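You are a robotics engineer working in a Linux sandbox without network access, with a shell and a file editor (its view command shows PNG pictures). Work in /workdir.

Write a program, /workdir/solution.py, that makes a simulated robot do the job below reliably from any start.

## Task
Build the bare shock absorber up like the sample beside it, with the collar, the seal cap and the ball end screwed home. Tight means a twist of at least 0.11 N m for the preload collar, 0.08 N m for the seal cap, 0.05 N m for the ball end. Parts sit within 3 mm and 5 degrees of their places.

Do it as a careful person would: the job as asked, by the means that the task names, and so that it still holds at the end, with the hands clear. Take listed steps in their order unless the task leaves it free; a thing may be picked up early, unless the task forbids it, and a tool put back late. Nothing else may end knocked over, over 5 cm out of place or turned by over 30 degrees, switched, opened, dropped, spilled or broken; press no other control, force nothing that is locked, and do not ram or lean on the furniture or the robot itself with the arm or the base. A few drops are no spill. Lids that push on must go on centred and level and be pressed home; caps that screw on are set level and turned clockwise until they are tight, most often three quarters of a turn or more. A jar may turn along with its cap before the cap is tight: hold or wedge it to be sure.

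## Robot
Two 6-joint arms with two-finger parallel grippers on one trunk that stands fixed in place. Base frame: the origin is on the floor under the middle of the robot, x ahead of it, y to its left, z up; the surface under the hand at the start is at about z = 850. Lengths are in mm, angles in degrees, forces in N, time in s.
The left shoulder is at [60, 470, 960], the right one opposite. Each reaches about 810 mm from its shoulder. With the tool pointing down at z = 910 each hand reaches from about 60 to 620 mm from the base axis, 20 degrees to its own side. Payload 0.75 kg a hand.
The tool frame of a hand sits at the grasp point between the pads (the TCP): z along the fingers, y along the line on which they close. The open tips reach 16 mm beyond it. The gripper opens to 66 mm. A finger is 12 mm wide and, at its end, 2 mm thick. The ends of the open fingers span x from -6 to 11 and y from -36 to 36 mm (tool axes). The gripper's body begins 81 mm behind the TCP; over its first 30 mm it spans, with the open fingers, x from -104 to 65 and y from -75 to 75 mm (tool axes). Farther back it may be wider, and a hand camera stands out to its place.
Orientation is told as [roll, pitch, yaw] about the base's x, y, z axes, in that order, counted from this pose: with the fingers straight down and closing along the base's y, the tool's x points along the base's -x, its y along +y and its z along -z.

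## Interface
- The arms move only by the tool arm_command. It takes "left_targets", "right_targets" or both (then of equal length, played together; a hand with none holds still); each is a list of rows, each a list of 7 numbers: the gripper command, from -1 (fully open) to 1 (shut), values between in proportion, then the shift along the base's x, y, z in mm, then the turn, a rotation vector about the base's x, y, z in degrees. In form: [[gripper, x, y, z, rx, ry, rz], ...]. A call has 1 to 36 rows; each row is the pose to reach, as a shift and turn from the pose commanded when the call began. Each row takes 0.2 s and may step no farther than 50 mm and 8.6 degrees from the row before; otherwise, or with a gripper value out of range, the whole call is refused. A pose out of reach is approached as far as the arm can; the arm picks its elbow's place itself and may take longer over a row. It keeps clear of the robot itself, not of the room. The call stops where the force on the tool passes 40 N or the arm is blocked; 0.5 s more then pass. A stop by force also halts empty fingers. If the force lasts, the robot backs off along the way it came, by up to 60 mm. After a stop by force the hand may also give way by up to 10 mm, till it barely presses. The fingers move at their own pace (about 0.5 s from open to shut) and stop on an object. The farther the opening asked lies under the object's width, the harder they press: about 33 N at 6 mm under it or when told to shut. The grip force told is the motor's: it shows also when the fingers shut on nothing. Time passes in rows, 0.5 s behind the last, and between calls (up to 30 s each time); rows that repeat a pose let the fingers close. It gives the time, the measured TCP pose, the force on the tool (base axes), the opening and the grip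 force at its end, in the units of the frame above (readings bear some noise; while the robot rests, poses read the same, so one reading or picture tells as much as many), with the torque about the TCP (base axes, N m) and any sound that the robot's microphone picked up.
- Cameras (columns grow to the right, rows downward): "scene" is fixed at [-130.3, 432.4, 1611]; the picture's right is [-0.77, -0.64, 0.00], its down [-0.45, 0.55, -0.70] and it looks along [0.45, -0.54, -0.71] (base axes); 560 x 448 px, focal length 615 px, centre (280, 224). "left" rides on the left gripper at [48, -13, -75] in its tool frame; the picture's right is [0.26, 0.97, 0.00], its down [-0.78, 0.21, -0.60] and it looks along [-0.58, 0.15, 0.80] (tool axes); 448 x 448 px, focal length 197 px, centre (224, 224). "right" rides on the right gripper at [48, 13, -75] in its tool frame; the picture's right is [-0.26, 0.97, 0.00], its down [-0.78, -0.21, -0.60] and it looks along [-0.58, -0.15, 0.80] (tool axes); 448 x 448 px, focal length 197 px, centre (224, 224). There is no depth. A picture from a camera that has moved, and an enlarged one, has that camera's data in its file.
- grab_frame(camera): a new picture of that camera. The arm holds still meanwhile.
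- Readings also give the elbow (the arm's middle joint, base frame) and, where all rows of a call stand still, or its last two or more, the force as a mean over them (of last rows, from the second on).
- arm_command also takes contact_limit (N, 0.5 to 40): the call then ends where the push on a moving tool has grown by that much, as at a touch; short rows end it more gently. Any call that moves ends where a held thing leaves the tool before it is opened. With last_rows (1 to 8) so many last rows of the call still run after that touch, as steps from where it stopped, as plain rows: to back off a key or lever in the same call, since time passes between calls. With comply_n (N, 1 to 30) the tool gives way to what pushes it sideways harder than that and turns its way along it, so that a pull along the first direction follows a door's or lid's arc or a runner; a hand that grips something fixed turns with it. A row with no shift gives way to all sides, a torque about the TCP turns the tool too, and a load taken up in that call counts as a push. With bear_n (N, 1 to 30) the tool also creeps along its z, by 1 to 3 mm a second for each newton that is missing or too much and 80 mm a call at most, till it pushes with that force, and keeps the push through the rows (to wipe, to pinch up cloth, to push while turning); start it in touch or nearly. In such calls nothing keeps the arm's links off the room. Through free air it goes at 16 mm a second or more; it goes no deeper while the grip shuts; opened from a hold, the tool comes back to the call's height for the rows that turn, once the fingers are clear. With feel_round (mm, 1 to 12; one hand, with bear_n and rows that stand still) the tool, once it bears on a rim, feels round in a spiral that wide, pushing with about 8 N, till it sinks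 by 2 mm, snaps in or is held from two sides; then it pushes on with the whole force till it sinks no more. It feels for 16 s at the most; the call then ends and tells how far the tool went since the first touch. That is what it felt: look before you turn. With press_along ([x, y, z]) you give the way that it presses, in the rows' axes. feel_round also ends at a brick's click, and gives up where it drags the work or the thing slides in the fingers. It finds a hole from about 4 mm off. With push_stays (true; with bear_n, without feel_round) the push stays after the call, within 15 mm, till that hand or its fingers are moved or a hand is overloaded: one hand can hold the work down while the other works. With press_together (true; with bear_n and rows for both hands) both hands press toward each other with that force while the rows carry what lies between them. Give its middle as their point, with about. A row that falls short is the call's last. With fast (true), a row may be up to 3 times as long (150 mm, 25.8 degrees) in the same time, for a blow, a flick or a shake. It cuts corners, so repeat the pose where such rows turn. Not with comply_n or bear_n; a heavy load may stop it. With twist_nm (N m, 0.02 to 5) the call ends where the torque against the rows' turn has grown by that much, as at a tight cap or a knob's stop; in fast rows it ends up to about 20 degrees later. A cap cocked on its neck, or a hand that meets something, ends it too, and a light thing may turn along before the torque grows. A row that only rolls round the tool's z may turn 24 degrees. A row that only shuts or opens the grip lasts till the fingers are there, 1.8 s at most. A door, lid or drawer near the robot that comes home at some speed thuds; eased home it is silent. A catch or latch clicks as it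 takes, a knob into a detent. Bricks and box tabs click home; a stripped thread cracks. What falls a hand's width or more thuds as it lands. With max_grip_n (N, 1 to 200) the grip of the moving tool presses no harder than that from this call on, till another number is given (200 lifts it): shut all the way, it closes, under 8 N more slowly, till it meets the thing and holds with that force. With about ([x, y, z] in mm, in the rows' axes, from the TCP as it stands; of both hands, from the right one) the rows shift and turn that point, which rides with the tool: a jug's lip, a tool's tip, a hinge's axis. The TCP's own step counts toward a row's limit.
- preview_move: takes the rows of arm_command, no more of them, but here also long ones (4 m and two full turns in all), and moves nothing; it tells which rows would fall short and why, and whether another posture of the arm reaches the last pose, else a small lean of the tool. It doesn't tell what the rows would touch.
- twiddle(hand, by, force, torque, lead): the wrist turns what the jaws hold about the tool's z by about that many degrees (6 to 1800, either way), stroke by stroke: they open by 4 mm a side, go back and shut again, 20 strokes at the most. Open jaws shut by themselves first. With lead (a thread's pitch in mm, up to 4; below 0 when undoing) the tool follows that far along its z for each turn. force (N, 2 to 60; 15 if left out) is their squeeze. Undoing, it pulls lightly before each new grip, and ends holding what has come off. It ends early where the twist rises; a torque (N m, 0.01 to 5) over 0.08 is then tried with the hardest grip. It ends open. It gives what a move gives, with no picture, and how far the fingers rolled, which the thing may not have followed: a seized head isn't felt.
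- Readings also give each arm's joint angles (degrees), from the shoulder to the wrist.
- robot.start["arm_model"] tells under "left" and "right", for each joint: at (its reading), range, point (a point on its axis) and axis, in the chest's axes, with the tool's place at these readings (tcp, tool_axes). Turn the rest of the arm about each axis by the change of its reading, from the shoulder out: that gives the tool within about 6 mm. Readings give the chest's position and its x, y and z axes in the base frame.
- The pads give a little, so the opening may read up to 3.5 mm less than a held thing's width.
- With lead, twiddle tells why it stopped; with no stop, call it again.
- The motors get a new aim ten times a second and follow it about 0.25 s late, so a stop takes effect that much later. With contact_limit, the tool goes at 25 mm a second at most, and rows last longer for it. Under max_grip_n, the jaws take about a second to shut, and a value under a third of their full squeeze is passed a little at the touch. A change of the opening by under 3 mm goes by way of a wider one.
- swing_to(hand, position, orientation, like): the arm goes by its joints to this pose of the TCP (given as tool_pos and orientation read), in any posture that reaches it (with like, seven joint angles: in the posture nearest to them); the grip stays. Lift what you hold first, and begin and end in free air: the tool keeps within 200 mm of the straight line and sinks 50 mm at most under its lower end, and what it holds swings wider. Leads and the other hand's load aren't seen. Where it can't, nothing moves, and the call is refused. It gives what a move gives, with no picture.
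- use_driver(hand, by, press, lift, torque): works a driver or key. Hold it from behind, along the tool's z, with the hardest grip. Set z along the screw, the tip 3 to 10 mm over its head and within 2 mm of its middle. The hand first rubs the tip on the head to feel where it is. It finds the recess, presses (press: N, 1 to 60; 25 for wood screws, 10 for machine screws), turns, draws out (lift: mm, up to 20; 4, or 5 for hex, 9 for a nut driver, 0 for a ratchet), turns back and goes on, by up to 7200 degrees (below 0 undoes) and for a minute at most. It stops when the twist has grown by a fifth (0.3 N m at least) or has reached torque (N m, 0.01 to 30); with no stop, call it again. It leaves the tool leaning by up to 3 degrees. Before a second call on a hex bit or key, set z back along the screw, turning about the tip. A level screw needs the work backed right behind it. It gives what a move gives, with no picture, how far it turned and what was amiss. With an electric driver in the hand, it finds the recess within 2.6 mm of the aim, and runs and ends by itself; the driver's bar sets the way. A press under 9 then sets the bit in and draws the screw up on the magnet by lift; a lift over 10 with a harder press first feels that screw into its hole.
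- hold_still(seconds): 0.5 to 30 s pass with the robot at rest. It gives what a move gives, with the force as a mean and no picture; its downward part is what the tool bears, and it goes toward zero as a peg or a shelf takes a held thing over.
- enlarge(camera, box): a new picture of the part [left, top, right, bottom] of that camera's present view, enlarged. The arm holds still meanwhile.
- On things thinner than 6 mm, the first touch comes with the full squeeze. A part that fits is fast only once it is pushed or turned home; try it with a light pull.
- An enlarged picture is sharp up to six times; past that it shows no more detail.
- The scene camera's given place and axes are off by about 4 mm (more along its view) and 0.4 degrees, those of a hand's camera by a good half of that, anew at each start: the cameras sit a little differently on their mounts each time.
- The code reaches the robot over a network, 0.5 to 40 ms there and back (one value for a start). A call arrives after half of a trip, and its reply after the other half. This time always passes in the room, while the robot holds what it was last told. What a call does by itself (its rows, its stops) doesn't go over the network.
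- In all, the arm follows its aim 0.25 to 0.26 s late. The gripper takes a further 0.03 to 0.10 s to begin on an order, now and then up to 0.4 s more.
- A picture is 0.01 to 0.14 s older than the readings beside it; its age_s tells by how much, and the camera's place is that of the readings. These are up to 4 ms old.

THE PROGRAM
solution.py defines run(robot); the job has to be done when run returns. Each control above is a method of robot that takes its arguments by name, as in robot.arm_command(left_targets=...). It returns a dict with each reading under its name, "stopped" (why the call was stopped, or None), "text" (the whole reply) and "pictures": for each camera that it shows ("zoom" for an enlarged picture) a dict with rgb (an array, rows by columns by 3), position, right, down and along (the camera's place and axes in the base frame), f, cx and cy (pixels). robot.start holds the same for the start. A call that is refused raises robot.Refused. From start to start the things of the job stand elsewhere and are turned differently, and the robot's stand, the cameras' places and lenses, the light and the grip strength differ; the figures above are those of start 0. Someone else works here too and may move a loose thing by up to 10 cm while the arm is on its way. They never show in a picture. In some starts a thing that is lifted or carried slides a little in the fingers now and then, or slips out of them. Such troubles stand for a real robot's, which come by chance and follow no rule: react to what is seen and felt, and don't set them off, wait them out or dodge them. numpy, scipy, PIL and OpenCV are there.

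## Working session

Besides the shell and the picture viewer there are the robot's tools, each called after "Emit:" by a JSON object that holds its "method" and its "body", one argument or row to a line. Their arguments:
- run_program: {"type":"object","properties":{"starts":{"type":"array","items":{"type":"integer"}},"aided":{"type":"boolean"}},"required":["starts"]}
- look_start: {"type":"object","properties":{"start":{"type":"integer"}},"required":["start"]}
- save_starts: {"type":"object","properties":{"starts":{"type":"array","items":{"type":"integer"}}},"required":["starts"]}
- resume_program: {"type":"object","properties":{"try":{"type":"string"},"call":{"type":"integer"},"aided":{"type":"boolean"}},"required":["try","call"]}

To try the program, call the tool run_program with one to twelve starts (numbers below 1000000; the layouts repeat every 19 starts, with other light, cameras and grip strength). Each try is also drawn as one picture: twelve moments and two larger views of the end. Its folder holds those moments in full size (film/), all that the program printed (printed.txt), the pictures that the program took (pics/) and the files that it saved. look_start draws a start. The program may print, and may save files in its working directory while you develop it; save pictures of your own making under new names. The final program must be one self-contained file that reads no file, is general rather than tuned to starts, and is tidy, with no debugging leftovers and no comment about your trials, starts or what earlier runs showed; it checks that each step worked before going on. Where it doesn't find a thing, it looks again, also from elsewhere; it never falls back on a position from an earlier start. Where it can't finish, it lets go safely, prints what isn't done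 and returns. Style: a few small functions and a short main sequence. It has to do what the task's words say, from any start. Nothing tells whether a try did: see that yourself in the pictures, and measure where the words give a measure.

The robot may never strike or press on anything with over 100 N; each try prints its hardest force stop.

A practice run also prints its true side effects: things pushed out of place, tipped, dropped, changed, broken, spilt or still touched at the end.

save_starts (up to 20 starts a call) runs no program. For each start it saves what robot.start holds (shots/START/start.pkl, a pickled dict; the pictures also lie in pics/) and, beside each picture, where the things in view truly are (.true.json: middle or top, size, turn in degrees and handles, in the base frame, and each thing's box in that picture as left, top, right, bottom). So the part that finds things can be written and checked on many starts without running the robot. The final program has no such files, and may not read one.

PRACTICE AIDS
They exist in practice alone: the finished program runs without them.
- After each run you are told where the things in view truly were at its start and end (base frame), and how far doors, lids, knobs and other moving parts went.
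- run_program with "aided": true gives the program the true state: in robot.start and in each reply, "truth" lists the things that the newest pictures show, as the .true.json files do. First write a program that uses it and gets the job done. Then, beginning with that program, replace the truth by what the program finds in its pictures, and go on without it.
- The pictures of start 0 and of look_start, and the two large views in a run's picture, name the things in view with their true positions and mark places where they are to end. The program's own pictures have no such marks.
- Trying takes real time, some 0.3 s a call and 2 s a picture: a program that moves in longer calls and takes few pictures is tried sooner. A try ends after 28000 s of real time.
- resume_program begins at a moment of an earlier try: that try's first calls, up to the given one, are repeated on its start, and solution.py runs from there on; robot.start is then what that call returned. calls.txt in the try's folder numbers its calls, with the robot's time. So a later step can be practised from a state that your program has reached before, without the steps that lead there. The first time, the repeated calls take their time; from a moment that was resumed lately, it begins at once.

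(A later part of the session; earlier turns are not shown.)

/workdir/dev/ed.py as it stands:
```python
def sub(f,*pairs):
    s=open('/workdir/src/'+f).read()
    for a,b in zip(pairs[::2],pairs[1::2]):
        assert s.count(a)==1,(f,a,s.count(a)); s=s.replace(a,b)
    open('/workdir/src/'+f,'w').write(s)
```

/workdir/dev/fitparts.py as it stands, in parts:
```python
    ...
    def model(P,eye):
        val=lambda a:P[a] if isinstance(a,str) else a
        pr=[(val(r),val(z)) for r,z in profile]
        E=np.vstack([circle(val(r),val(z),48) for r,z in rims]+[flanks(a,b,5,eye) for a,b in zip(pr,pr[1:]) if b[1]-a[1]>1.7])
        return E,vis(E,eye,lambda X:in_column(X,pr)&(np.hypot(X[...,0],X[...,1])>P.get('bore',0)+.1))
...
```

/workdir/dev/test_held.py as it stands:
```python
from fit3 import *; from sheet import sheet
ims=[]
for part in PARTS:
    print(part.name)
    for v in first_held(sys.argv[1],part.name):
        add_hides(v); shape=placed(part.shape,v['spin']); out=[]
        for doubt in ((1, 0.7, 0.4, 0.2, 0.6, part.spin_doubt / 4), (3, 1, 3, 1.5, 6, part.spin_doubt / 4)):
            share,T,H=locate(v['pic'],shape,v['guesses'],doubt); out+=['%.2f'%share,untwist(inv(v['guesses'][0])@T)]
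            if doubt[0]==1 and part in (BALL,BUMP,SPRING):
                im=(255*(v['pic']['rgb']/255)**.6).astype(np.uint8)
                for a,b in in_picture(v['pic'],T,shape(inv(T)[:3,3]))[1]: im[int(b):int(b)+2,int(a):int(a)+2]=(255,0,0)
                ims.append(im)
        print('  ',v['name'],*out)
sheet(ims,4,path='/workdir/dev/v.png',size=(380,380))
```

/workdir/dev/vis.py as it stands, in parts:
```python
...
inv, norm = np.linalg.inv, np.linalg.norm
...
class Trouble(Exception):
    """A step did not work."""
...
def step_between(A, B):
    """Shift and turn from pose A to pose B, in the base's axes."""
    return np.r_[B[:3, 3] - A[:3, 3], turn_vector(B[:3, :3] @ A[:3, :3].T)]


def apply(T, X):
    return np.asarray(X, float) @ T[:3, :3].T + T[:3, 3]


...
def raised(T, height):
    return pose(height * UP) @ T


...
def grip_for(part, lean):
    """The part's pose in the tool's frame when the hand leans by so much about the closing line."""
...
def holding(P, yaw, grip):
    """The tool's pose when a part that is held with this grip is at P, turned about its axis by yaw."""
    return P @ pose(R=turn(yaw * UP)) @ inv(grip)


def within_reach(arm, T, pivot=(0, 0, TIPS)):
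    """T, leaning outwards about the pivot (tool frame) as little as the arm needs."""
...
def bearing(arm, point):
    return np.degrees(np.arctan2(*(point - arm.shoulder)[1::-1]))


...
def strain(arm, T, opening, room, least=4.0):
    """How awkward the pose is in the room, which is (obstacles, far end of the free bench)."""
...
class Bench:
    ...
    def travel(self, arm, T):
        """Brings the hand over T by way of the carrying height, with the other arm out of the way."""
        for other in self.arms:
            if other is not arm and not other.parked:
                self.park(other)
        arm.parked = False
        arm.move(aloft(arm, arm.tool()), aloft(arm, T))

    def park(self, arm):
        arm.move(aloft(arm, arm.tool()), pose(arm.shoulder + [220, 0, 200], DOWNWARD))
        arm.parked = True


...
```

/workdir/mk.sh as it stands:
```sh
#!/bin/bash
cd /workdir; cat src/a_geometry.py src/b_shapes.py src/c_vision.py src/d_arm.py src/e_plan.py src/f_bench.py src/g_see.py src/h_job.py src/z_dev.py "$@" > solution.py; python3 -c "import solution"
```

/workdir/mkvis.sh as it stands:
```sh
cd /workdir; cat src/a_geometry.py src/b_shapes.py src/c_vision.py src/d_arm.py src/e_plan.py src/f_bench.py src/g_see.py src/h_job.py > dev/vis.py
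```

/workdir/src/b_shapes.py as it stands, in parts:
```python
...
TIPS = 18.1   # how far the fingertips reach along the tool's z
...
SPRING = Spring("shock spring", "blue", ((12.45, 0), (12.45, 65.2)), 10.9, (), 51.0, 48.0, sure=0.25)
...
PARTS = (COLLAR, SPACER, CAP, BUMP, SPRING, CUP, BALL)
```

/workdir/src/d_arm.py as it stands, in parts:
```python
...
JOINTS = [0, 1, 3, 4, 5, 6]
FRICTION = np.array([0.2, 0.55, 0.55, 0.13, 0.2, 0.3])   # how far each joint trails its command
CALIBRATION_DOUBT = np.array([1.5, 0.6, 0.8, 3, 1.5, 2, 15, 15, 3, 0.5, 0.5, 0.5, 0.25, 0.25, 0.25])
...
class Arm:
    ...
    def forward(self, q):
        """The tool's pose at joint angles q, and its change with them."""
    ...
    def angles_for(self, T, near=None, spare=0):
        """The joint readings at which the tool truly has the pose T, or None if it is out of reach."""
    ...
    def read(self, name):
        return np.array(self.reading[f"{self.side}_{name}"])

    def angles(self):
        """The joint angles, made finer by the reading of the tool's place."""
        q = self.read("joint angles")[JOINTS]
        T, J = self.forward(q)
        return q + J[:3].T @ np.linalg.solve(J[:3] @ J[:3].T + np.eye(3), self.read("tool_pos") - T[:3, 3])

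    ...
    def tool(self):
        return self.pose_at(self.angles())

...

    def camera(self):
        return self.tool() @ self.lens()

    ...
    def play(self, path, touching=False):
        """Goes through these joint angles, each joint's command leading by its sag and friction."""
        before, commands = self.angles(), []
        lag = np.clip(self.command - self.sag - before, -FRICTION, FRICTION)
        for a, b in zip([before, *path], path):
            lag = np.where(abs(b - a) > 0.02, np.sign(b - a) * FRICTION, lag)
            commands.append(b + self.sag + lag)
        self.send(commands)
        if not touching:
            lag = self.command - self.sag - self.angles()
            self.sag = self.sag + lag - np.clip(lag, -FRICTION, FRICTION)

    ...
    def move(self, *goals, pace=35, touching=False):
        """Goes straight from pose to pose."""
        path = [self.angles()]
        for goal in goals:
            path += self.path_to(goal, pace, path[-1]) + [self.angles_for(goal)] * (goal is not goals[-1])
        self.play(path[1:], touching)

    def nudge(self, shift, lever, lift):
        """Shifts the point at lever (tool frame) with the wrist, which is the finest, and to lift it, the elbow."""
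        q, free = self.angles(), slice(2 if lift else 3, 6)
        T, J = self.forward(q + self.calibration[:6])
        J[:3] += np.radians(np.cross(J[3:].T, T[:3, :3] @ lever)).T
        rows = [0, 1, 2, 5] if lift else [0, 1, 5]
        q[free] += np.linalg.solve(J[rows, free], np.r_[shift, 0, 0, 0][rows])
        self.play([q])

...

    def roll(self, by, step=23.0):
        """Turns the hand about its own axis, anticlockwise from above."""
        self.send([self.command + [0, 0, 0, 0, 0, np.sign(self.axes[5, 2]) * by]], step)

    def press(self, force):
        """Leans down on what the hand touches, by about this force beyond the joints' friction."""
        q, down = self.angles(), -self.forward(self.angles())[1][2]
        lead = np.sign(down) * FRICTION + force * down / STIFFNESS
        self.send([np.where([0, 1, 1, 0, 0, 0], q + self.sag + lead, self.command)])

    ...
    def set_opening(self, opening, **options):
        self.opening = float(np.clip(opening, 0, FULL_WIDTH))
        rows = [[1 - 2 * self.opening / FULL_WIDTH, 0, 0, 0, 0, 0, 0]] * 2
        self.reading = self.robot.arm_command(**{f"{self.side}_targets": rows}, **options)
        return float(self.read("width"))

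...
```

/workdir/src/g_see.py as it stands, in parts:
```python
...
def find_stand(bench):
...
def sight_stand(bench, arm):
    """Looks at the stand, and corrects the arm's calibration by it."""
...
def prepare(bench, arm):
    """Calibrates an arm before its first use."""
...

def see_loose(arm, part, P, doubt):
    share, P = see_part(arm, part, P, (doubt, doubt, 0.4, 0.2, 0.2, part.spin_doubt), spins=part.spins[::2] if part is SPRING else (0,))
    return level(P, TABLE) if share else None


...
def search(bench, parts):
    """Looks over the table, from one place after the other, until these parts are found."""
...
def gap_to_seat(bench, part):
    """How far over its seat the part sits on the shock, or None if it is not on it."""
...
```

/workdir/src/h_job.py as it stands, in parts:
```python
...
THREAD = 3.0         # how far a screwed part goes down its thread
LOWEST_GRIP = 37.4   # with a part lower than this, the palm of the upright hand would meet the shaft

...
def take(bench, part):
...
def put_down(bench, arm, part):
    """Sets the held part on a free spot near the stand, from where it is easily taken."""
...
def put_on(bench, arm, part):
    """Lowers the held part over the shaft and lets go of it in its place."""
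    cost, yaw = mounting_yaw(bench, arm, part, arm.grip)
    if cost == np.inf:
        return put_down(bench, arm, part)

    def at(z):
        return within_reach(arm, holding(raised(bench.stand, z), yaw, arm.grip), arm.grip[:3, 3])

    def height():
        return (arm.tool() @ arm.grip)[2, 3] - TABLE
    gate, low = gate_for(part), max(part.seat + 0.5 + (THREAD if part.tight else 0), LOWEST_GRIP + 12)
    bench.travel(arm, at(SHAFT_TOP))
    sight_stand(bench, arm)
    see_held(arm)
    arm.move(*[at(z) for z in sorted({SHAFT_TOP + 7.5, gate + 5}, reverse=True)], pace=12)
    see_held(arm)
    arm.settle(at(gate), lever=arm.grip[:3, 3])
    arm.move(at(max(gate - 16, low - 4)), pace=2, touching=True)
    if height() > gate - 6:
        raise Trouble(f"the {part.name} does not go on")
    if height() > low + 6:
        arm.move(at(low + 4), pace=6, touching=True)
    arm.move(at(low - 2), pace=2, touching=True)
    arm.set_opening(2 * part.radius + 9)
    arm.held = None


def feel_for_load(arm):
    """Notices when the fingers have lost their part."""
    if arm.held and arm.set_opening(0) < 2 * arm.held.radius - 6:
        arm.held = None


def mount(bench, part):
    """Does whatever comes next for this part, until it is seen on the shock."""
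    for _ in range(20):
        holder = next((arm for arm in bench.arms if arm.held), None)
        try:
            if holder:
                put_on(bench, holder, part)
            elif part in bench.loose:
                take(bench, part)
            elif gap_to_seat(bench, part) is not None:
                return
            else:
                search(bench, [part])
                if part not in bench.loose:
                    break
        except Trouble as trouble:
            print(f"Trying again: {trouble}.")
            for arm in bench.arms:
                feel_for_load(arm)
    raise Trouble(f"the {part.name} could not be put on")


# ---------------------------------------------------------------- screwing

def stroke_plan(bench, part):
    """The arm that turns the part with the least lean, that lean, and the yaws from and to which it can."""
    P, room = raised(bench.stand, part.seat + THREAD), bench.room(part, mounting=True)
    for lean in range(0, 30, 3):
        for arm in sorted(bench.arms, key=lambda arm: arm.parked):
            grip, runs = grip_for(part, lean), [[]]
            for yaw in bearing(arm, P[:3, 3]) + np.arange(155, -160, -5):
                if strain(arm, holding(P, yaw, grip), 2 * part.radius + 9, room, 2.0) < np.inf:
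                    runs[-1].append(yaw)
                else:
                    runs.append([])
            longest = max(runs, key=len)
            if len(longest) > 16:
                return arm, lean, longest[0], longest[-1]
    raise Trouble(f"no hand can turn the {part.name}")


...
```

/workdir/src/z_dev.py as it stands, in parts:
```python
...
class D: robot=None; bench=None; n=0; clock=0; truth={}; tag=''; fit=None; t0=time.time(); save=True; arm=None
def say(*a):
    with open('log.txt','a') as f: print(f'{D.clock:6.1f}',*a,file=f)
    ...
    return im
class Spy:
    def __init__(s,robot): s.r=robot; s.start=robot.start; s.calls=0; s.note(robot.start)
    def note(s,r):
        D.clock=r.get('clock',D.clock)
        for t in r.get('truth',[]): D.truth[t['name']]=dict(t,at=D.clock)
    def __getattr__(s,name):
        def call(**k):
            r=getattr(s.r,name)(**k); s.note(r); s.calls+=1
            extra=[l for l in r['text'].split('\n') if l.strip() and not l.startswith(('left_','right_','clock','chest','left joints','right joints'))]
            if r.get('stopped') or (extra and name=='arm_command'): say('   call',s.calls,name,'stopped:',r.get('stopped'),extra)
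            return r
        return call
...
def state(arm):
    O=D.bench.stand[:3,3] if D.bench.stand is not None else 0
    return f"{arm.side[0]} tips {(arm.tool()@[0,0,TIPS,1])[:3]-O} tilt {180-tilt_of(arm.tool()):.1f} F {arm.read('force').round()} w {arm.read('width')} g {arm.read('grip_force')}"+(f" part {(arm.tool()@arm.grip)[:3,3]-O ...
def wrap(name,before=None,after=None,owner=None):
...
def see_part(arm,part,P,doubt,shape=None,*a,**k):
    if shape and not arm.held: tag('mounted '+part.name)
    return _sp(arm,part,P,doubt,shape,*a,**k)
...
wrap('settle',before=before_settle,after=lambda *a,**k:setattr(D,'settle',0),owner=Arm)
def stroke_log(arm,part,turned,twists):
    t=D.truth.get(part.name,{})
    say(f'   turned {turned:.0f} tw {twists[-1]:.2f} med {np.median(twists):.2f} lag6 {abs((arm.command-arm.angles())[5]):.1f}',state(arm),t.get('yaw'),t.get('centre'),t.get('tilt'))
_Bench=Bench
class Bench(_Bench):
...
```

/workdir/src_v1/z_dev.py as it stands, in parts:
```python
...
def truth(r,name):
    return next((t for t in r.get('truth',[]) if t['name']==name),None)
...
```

```bash
cd /workdir/dev; cat > drift.py <<'E'
import sys,glob,re,numpy as np
for f in sum((sorted(glob.glob(f'/workdir/runs/{p}/log.txt')) for p in sys.argv[1:]),[]):
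    out=None
    for l in open(f):
        if 'SCREW' in l: name=l.split('SCREW')[1].split('call')[0].strip(); out=[]; last=None; ly=None
        elif out is None: continue
        elif 'STROKES' in l: name+=l.split('STROKES')[1].strip()
        elif re.search(r'open 0 |turned',l):
            p=np.array(re.search(r'tips \[(.*?)\]',l)[1].split(),float)
            if 'turned' in l:
                yaw=float(re.search(r' g \S+ (\S+) \[',l)[1]); d=22 if ly is None else (ly-yaw+180)%360-180; ly=yaw
                out.append((np.linalg.norm((p-last)[:2]),d))
            last=p
        elif 'GAP' in l:
            o=np.array(out); print(f.split('/')[-2],name,'free top',np.sort(o[o[:,1]>=18,0])[-5:].round(1),'median %.1f'%np.median(o[:,0]),'stalled',o[o[:,1]<8,0].round(1)); out=None
E
python3 drift.py '016*'
```

```text
016_start100 preload collarleft [   0.    -94.79 -204.79] free top [0.8 1.  1.1 1.1 1.3] median 0.4 stalled [0.3 0.6 0.2 0.1]
016_start100 seal capleft [  6.     0.21 -99.79] free top [1.3 1.3 1.4 1.5 1.5] median 0.7 stalled [0.4 0.5 0.5 0.9 0.8 0.6 0.6 0.6]
016_start102 preload collarright [  0.    48.27 -61.73] free top [0.3 0.3 0.4 0.4 0.5] median 0.1 stalled [0.1 0.5]
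016_start102 seal capright [   0.    203.27 -106.73] free top [0.3 0.3 0.4 0.4 0.5] median 0.2 stalled [1.8 4.5 2.1 1.  0.5 0.7]
016_start102 ball endright [   0.    203.27 -106.73] free top [0.4 0.4 0.4 0.4 0.5] median 0.1 stalled [0.1]
016_start110 preload collarright [   0.     66.82 -118.18] free top [0.8 0.8 0.9 0.9 1.1] median 0.3 stalled [0.5 0.2 1.1 0.4 1.3]
016_start110 seal capright [   0.    191.82 -118.18] free top [0.2 0.2 0.2 0.3 0.3] median 0.1 stalled [4.  0.9 0.5 0.1]
016_start96 preload collarleft [   0.     63.38 -206.62] free top [0.4 0.4 0.4 0.5 0.7] median 0.2 stalled [0.1 0.1 0.  0.7]
016_start96 seal capleft [   0.    103.38 -206.62] free top [0.6 0.6 0.6 0.7 0.8] median 0.3 stalled [2.2 4.  2.9 2.3 4.2 3.1 3.9 3.2 3.7 0.9 0.4 1.2 0.2 0.8]
```

```bash
cd /workdir/dev; cat > e1.py <<'E'
from ed import sub
sub('d_arm.py',
'FRICTION = np.array([0.2, 0.55, 0.55, 0.13, 0.2, 0.3])','FRICTION = np.array([0.2, 0.55, 0.55, 0.08, 0.1, 0.4])',
'''        lag = np.clip(self.command - self.sag - before, -FRICTION, FRICTION)
''','''        lag = np.clip(self.command - self.sag - before, -FRICTION, FRICTION) * [0.5, 0.5, 0.5, 1, 1, 0.5]
''',
'''    def camera(self):
''','''    def tips(self):
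        return apply(self.tool(), [0, 0, TIPS])

    def camera(self):
''')
s=open('/workdir/src/d_arm.py').read()
a,b=s.index('    def nudge('),s.index('    def roll(')
s=s[:a]+'''    def nudge(self, shift, lever, least):
        """Shifts the point at lever (tool frame) with the wrist, which is finest, or up and down with the elbow too."""
        q = self.angles()
        T, J = self.forward(q + self.calibration[:6])
        J = (J[:3] + np.radians(np.cross(J[3:].T, T[:3, :3] @ lever)).T)[:len(shift), 5 - len(shift):5]
        change = np.linalg.solve(J, shift)
        q[5 - len(shift):5] += change * (abs(change) * norm(J, axis=0) > least)
        self.play([q])

    def settle(self, goal, within=0.55, height_within=1.2, lever=(0, 0, TIPS)):
        """Comes to rest with the point at lever where it is in the goal."""
        for k in range(25):
            miss = apply(goal, lever) - apply(self.tool(), lever)
            if k < 3 and (norm(miss) > 3.5 or norm(step_between(self.tool(), goal)[3:]) > 1.5):
                self.move(goal)
            elif abs(miss[2]) > height_within:
                self.nudge(miss, lever, 0)
            elif norm(miss[:2]) > within:
                self.nudge(miss[:2], lever, 0.6 * within)
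            else:
                break

'''+s[b:]
open('/workdir/src/d_arm.py','w').write(s)
sub('g_see.py',
'''def see_loose(arm, part, P, doubt):
    share, P = see_part(arm, part, P, (doubt, doubt, 0.4, 0.2, 0.2, part.spin_doubt), spins=part.spins[::2] if part is SPRING else (0,))
''','''def see_loose(arm, part, P, doubt):
    share, P = see_part(arm, part, P, (doubt, doubt, 0.4, 0.2, 0.2, part.spin_doubt), spins=part.spins[::2])
''')
s=open('/workdir/src/h_job.py').read()
a=s.index('def mount(')
s=s[:a]+'''def mount(bench, part):
    """Does whatever comes next for this part, until it is seen on the shock."""
    failures = 0
    for _ in range(24):
        holder = next((arm for arm in bench.arms if arm.held), None)
        try:
            if holder and failures % 4 == 3:
                failures += 1
                put_down(bench, holder, part)
            elif holder:
                put_on(bench, holder, part)
            elif part in bench.loose:
                take(bench, part)
            elif gap_to_seat(bench, part) is not None:
                return
            else:
                search(bench, [part])
                if part not in bench.loose:
                    raise Lost(f"the {part.name} is nowhere to be seen")
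        except (Trouble, bench.robot.Refused) as trouble:
            print(f"Trying again: {trouble}.")
            failures += 1
            for arm in bench.arms:
                feel_for_load(arm)
    raise Trouble(f"the {part.name} could not be put on")


# ---------------------------------------------------------------- screwing

def stroke_plan(bench, part):
    """The arm that turns the part with the least lean, that lean, and the yaws from and to which it can."""
    P, room = raised(bench.stand, part.seat + THREAD), bench.room(part, mounting=True)
    for lean in range(0, 30, 3):
        for arm in sorted(bench.arms, key=lambda arm: arm.parked):
            grip, runs = grip_for(part, lean), [[]]
            for yaw in bearing(arm, P[:3, 3]) + np.arange(155, -160, -5):
                if strain(arm, holding(P, yaw, grip), 2 * part.radius + 9, room, 2.0) < np.inf:
                    runs[-1].append(yaw)
                else:
                    runs.append([])
            longest = max(runs, key=len)
            if len(longest) > 16:
                return arm, lean, longest[0], longest[-1]
    raise Trouble(f"no hand can turn the {part.name}")


class Strokes:
    """The strokes with which a hand turns a part down its thread."""

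    def __init__(self, bench, part):
        self.bench, self.part, self.wide = bench, part, 2 * part.radius + 9
        self.arm, self.lean, self.first, self.last = stroke_plan(bench, part)
        self.turned, self.twists = 0, []

    def at(self, yaw):
        z = max(self.part.seat + max(0, THREAD - self.turned / 360), LOWEST_GRIP)
        return holding(raised(self.bench.stand, z), yaw, grip_for(self.part, self.lean))

    def come(self):
        arm, over = self.arm, raised(self.at(self.first), self.part.height + 2)
        prepare(self.bench, arm)
        arm.opening = self.wide
        self.bench.travel(arm, over)
        sight_stand(self.bench, arm)
        arm.move(within_reach(arm, raised(over, 2)), pace=15)
        arm.settle(within_reach(arm, over), 1.5, 2)

    def turn_hand(self, a, b):
        if self.lean == 0:
            return self.arm.roll(b - a)
        yaws = np.linspace(a, b, int(abs(b - a) / 7) + 2)[1:]
        self.arm.play([self.arm.angles_for(self.at(yaw)) for yaw in yaws], touching=True)

    def stroke(self, force, step, span, limit):
        """Grips, turns by up to span until the twist passes the limit, and lets go. Gives the greatest twist,
        and whether the fingers rolled round the part instead of turning it."""
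        arm, yaw, end = self.arm, self.first, max(self.last, self.first - span)
        arm.settle(self.at(yaw), 0.8, 0.9)
        width = arm.set_opening(0, max_grip_n=force)
        if self.lean == 0:
            arm.press(1.5)
        places, most, rolled = [arm.tips()], 0, False
        while yaw > end + 5 and most < limit and not rolled:
            by = min(step, yaw - end)
            self.turn_hand(yaw, yaw - by)
            yaw, self.turned = yaw - by, self.turned + by
            self.twists.append(arm.twist())
            most = max(most, self.twists[-1] - np.median(self.twists + [WRIST_FRICTION] * 5))
            drift = arm.tips() - places[-(24 // step):][0]
            rolled = norm(drift[:2]) > 1.8 or arm.read("width") < width - 1.2
            places.append(arm.tips())
        arm.set_opening(self.wide)
        self.turn_hand(yaw, self.first)
        return most, rolled


def tighten(strokes):
    """Turns until the part has resisted fresh, hard grips. Gives the greatest twist that it took."""
    tight = strokes.part.tight
    while strokes.turned < 2400:
        twist, rolled = strokes.stroke(22, 22, 360, tight + TWIST_NOISE)
        proof, most = 0, 0
        while twist > tight + TWIST_NOISE or rolled:
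            twist, rolled = strokes.stroke(200, 6, 36, 2 * tight + TWIST_NOISE)
            proof, most = proof + (2 if twist > tight + TWIST_NOISE else rolled), max(most, twist)
            if proof >= 4:
                return most
    raise Trouble(f"the {strokes.part.name} does not get tight")


def screw(bench, part):
    """Screws the part home: until it is felt to be tight and seen to be down."""
    for _ in range(4):
        try:
            strokes = Strokes(bench, part)
            strokes.come()
            twist, gap = tighten(strokes), gap_to_seat(bench, part)
            if gap is None or gap > 1.5:
                raise Trouble(f"the {part.name} is not down on its seat")
            return print(f"The {part.name} is screwed home with {twist:.2f} N m.")
        except (Trouble, bench.robot.Refused) as trouble:
            print(f"Trying again: {trouble}.")
            for arm in bench.arms:
                arm.set_opening(2 * part.radius + 9)
            mount(bench, part)
    raise Trouble(f"the {part.name} could not be screwed home")


# ---------------------------------------------------------------- the job

def clear_hands(bench):
    """Sets down what a hand still holds, and takes both hands away."""
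    for arm in bench.arms:
        try:
            if arm.held:
                put_down(bench, arm, arm.held)
            bench.park(arm)
        except (Trouble, bench.robot.Refused) as trouble:
            print(f"The {arm.side} hand could not be taken away: {trouble}.")


def run(robot):
    bench = Bench(robot)
    try:
        find_stand(bench)
        search(bench, PARTS)
        for part in PARTS:
            mount(bench, part)
            if part.tight:
                screw(bench, part)
            bench.model.mounted.append(part)
        print("The shock absorber is built.")
    except (Trouble, robot.Refused) as trouble:
        print(f"Stopped: {trouble}. Not done: {', '.join(part.name for part in PARTS[len(bench.model.mounted):])}.")
    clear_hands(bench)
'''
s=s.replace('''                search(bench, [part])
                if part not in bench.loose:
                    raise Lost(f"the {part.name} is nowhere to be seen")
''','''                search(bench, [part])
                if part not in bench.loose:
                    break
''')
s=s.replace('''LOWEST_GRIP = 37.4 ''','''WRIST_FRICTION, TWIST_NOISE = 0.09, 0.03   # in the reading of the twist, in N m
LOWEST_GRIP = 37.4 ''')
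s=s.replace('''    arm.move(at(low - 2), pace=2, touching=True)
''','''    arm.move(at(low - 2), pace=2, touching=True)
    if height() > low + 4:
        raise Trouble(f"the {part.name} does not go down")
''')
open('/workdir/src/h_job.py','w').write(s)
sub('z_dev.py','''def stroke_log(arm,part,turned,twists):
    t=D.truth.get(part.name,{})
    say(f'   turned {turned:.0f} tw {twists[-1]:.2f} med {np.median(twists):.2f} lag6 {abs((arm.command-arm.angles())[5]):.1f}',state(arm),t.get('yaw'),t.get('centre'),t.get('tilt'))
''','''def stroke_log(r,arm):
    s=D.strokes; t=D.truth.get(s.part.name,{})
    say(f'   turned {s.turned:.0f} tw {r:.2f} med {np.median(s.twists+[r]):.2f} lag6 {abs((arm.command-arm.angles())[5]):.1f}',state(arm),t.get('yaw'),t.get('centre'),t.get('tilt'))
wrap('twist',after=stroke_log,owner=Arm)
wrap('stroke',before=lambda s,*a:setattr(D,'strokes',s),after=lambda r,s,*a:say('  stroke',a[0],'most %.2f'%r[0],'rolled',r[1]),owner=Strokes)
''',
'''class Spy:
''','''class Spy:
    Refused=property(lambda s:s.r.Refused)
''')
E
python3 e1.py; cd ..; ./mk.sh; bash mkvis.sh; cd dev; python3 test_held.py '016*' 2>&1 | cut -c1-150 | tail -42
```

```text
preload collar
   100:024 0.56 [ 0.63 -0.09  0.34  0.06  0.15  0.  ] 0.67 [ 0.1  -0.18  0.73  0.24  0.47  0.  ]
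   102:025 0.72 [ 0.48 -0.4   0.37  0.06  0.04  0.  ] 0.62 [ 0.3  -0.34  0.64  0.23  0.38 -0.  ]
   110:019 0.76 [ 0.37 -0.34 -0.05 -0.03 -0.14  0.  ] 0.76 [ 0.4  -0.36 -0.1  -0.13 -0.23  0.  ]
   96:020 0.88 [ 0.84  0.17  0.03  0.   -0.11  0.  ] 0.88 [ 0.85  0.18  0.01  0.02 -0.21  0.  ]
spacer ring
   100:039 0.96 [ 0.19 -0.11 -0.18 -0.01 -0.07 -0.  ] 0.97 [ 0.22 -0.1  -0.24 -0.04 -0.16 -0.  ]
   102:038 0.84 [ 0.97 -0.33  0.54  0.01 -0.02  0.  ] 0.86 [ 0.87 -0.31  0.62  0.08  0.09  0.  ]
   110:033 0.99 [-0.47 -0.31  0.5  -0.01 -0.27  0.  ] 0.99 [-0.49 -0.3   0.58  0.01 -0.29 -0.  ]
   96:036 0.99 [ 1.18  0.2   0.01 -0.01 -0.22 -0.  ] 0.99 [ 1.21  0.2  -0.04 -0.03 -0.36  0.  ]
seal cap
   100:048 0.91 [ 0.57 -0.14 -0.13  0.04  0.2  -0.  ] 0.91 [ 0.65 -0.09 -0.23  0.29  0.24 -0.  ]
   102:048 0.91 [ 0.1  -0.36  0.49 -0.01  0.06 -0.  ] 0.92 [-0.08 -0.31  0.77  0.04  0.24 -0.  ]
   110:045 0.94 [ 0.44 -0.37  0.45  0.02 -0.17 -0.  ] 0.94 [ 0.33 -0.3   0.67  0.25 -0.2  -0.  ]
   96:046 0.81 [ 0.55 -0.18  0.28  0.08 -0.01  0.  ] 0.97 [0.24 0.05 0.69 1.45 0.18 0.  ]
bump stop
   100:062 0.90 [ 0.26 -0.05  0.05  0.    0.12  0.  ] 0.89 [ 0.24 -0.06  0.05 -0.02  0.23  0.  ]
   102:063 0.61 [ 1.11 -1.1   0.28  0.01 -0.09 -0.  ] 0.85 [-0.26 -0.26  3.37  2.22 -0.46 -0.  ]
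   110:059 0.68 [ 1.11 -0.62  0.25  0.03  0.12 -0.  ] 0.83 [ 0.7  -0.16  0.96  1.89  0.19 -0.  ]
   96:064 0.66 [ 1.39  0.69  0.27 -0.03 -0.03  0.  ] 0.76 [ 0.71  0.15  1.45 -2.09 -0.2  -0.  ]
shock spring
   100:076 0.63 [-0.08  0.12  1.   -0.18  0.31  0.56] 0.67 [-0.26  0.14  1.3  -0.19  0.17  1.31]
   102:073 0.66 [-0.93 -0.23  0.65  0.31  0.24  0.87] 0.66 [-0.95 -0.14  0.74  0.42  0.19  1.08]
   110:071 0.66 [-0.75 -0.14 -0.59  0.15  0.63  0.45] 0.67 [-0.72 -0.12 -0.69  0.18  0.67 -0.31]
   96:074 0.41 [-0.65 -0.01 -0.49 -0.03  0.25  0.09] 0.63 [-0.33 -0.01 -2.14 -0.56  0.71  0.83]
spring cup
   100:091 0.98 [-0.39 -0.12 -0.25  0.02  0.23 -0.  ] 0.98 [-0.38 -0.1  -0.28  0.16  0.27  0.  ]
   102:089 1.00 [-0.88 -0.07  0.12 -0.    0.25  0.  ] 1.00 [-0.97 -0.06  0.21 -0.03  0.48 -0.  ]
   110:080 0.96 [-0.03 -0.13  0.47 -0.01 -0.3   0.  ] 0.96 [-0.1  -0.12  0.57 -0.01 -0.26 -0.  ]
   96:083 0.94 [ 0.41  0.04 -0.37 -0.04 -0.19  0.  ] 0.94 [ 0.55  0.01 -0.54 -0.31 -0.53 -0.  ]
ball end
   100:100 0.62 [ 0.07  0.03  0.43 -0.07  0.3  -1.69] 0.79 [-0.43 -0.1   1.07 -0.19  0.49 -1.17]
   102:098 0.45 [-0.28 -0.16  0.1  -0.08  0.26  2.02] 0.66 [-0.44 -0.35  1.   -1.37  0.55  0.38]
   110:089 0.48 [ 0.35 -0.63  0.18  0.07  0.25 -0.57] 0.71 [ 0.29 -0.35 -0.24  0.87  1.66 -1.46]
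   96:092 0.40 [ 1.06 -0.17  0.23 -0.01  0.45 -0.22] 0.70 [ 0.23  0.15  1.41  1.06  0.6  -0.42]
```

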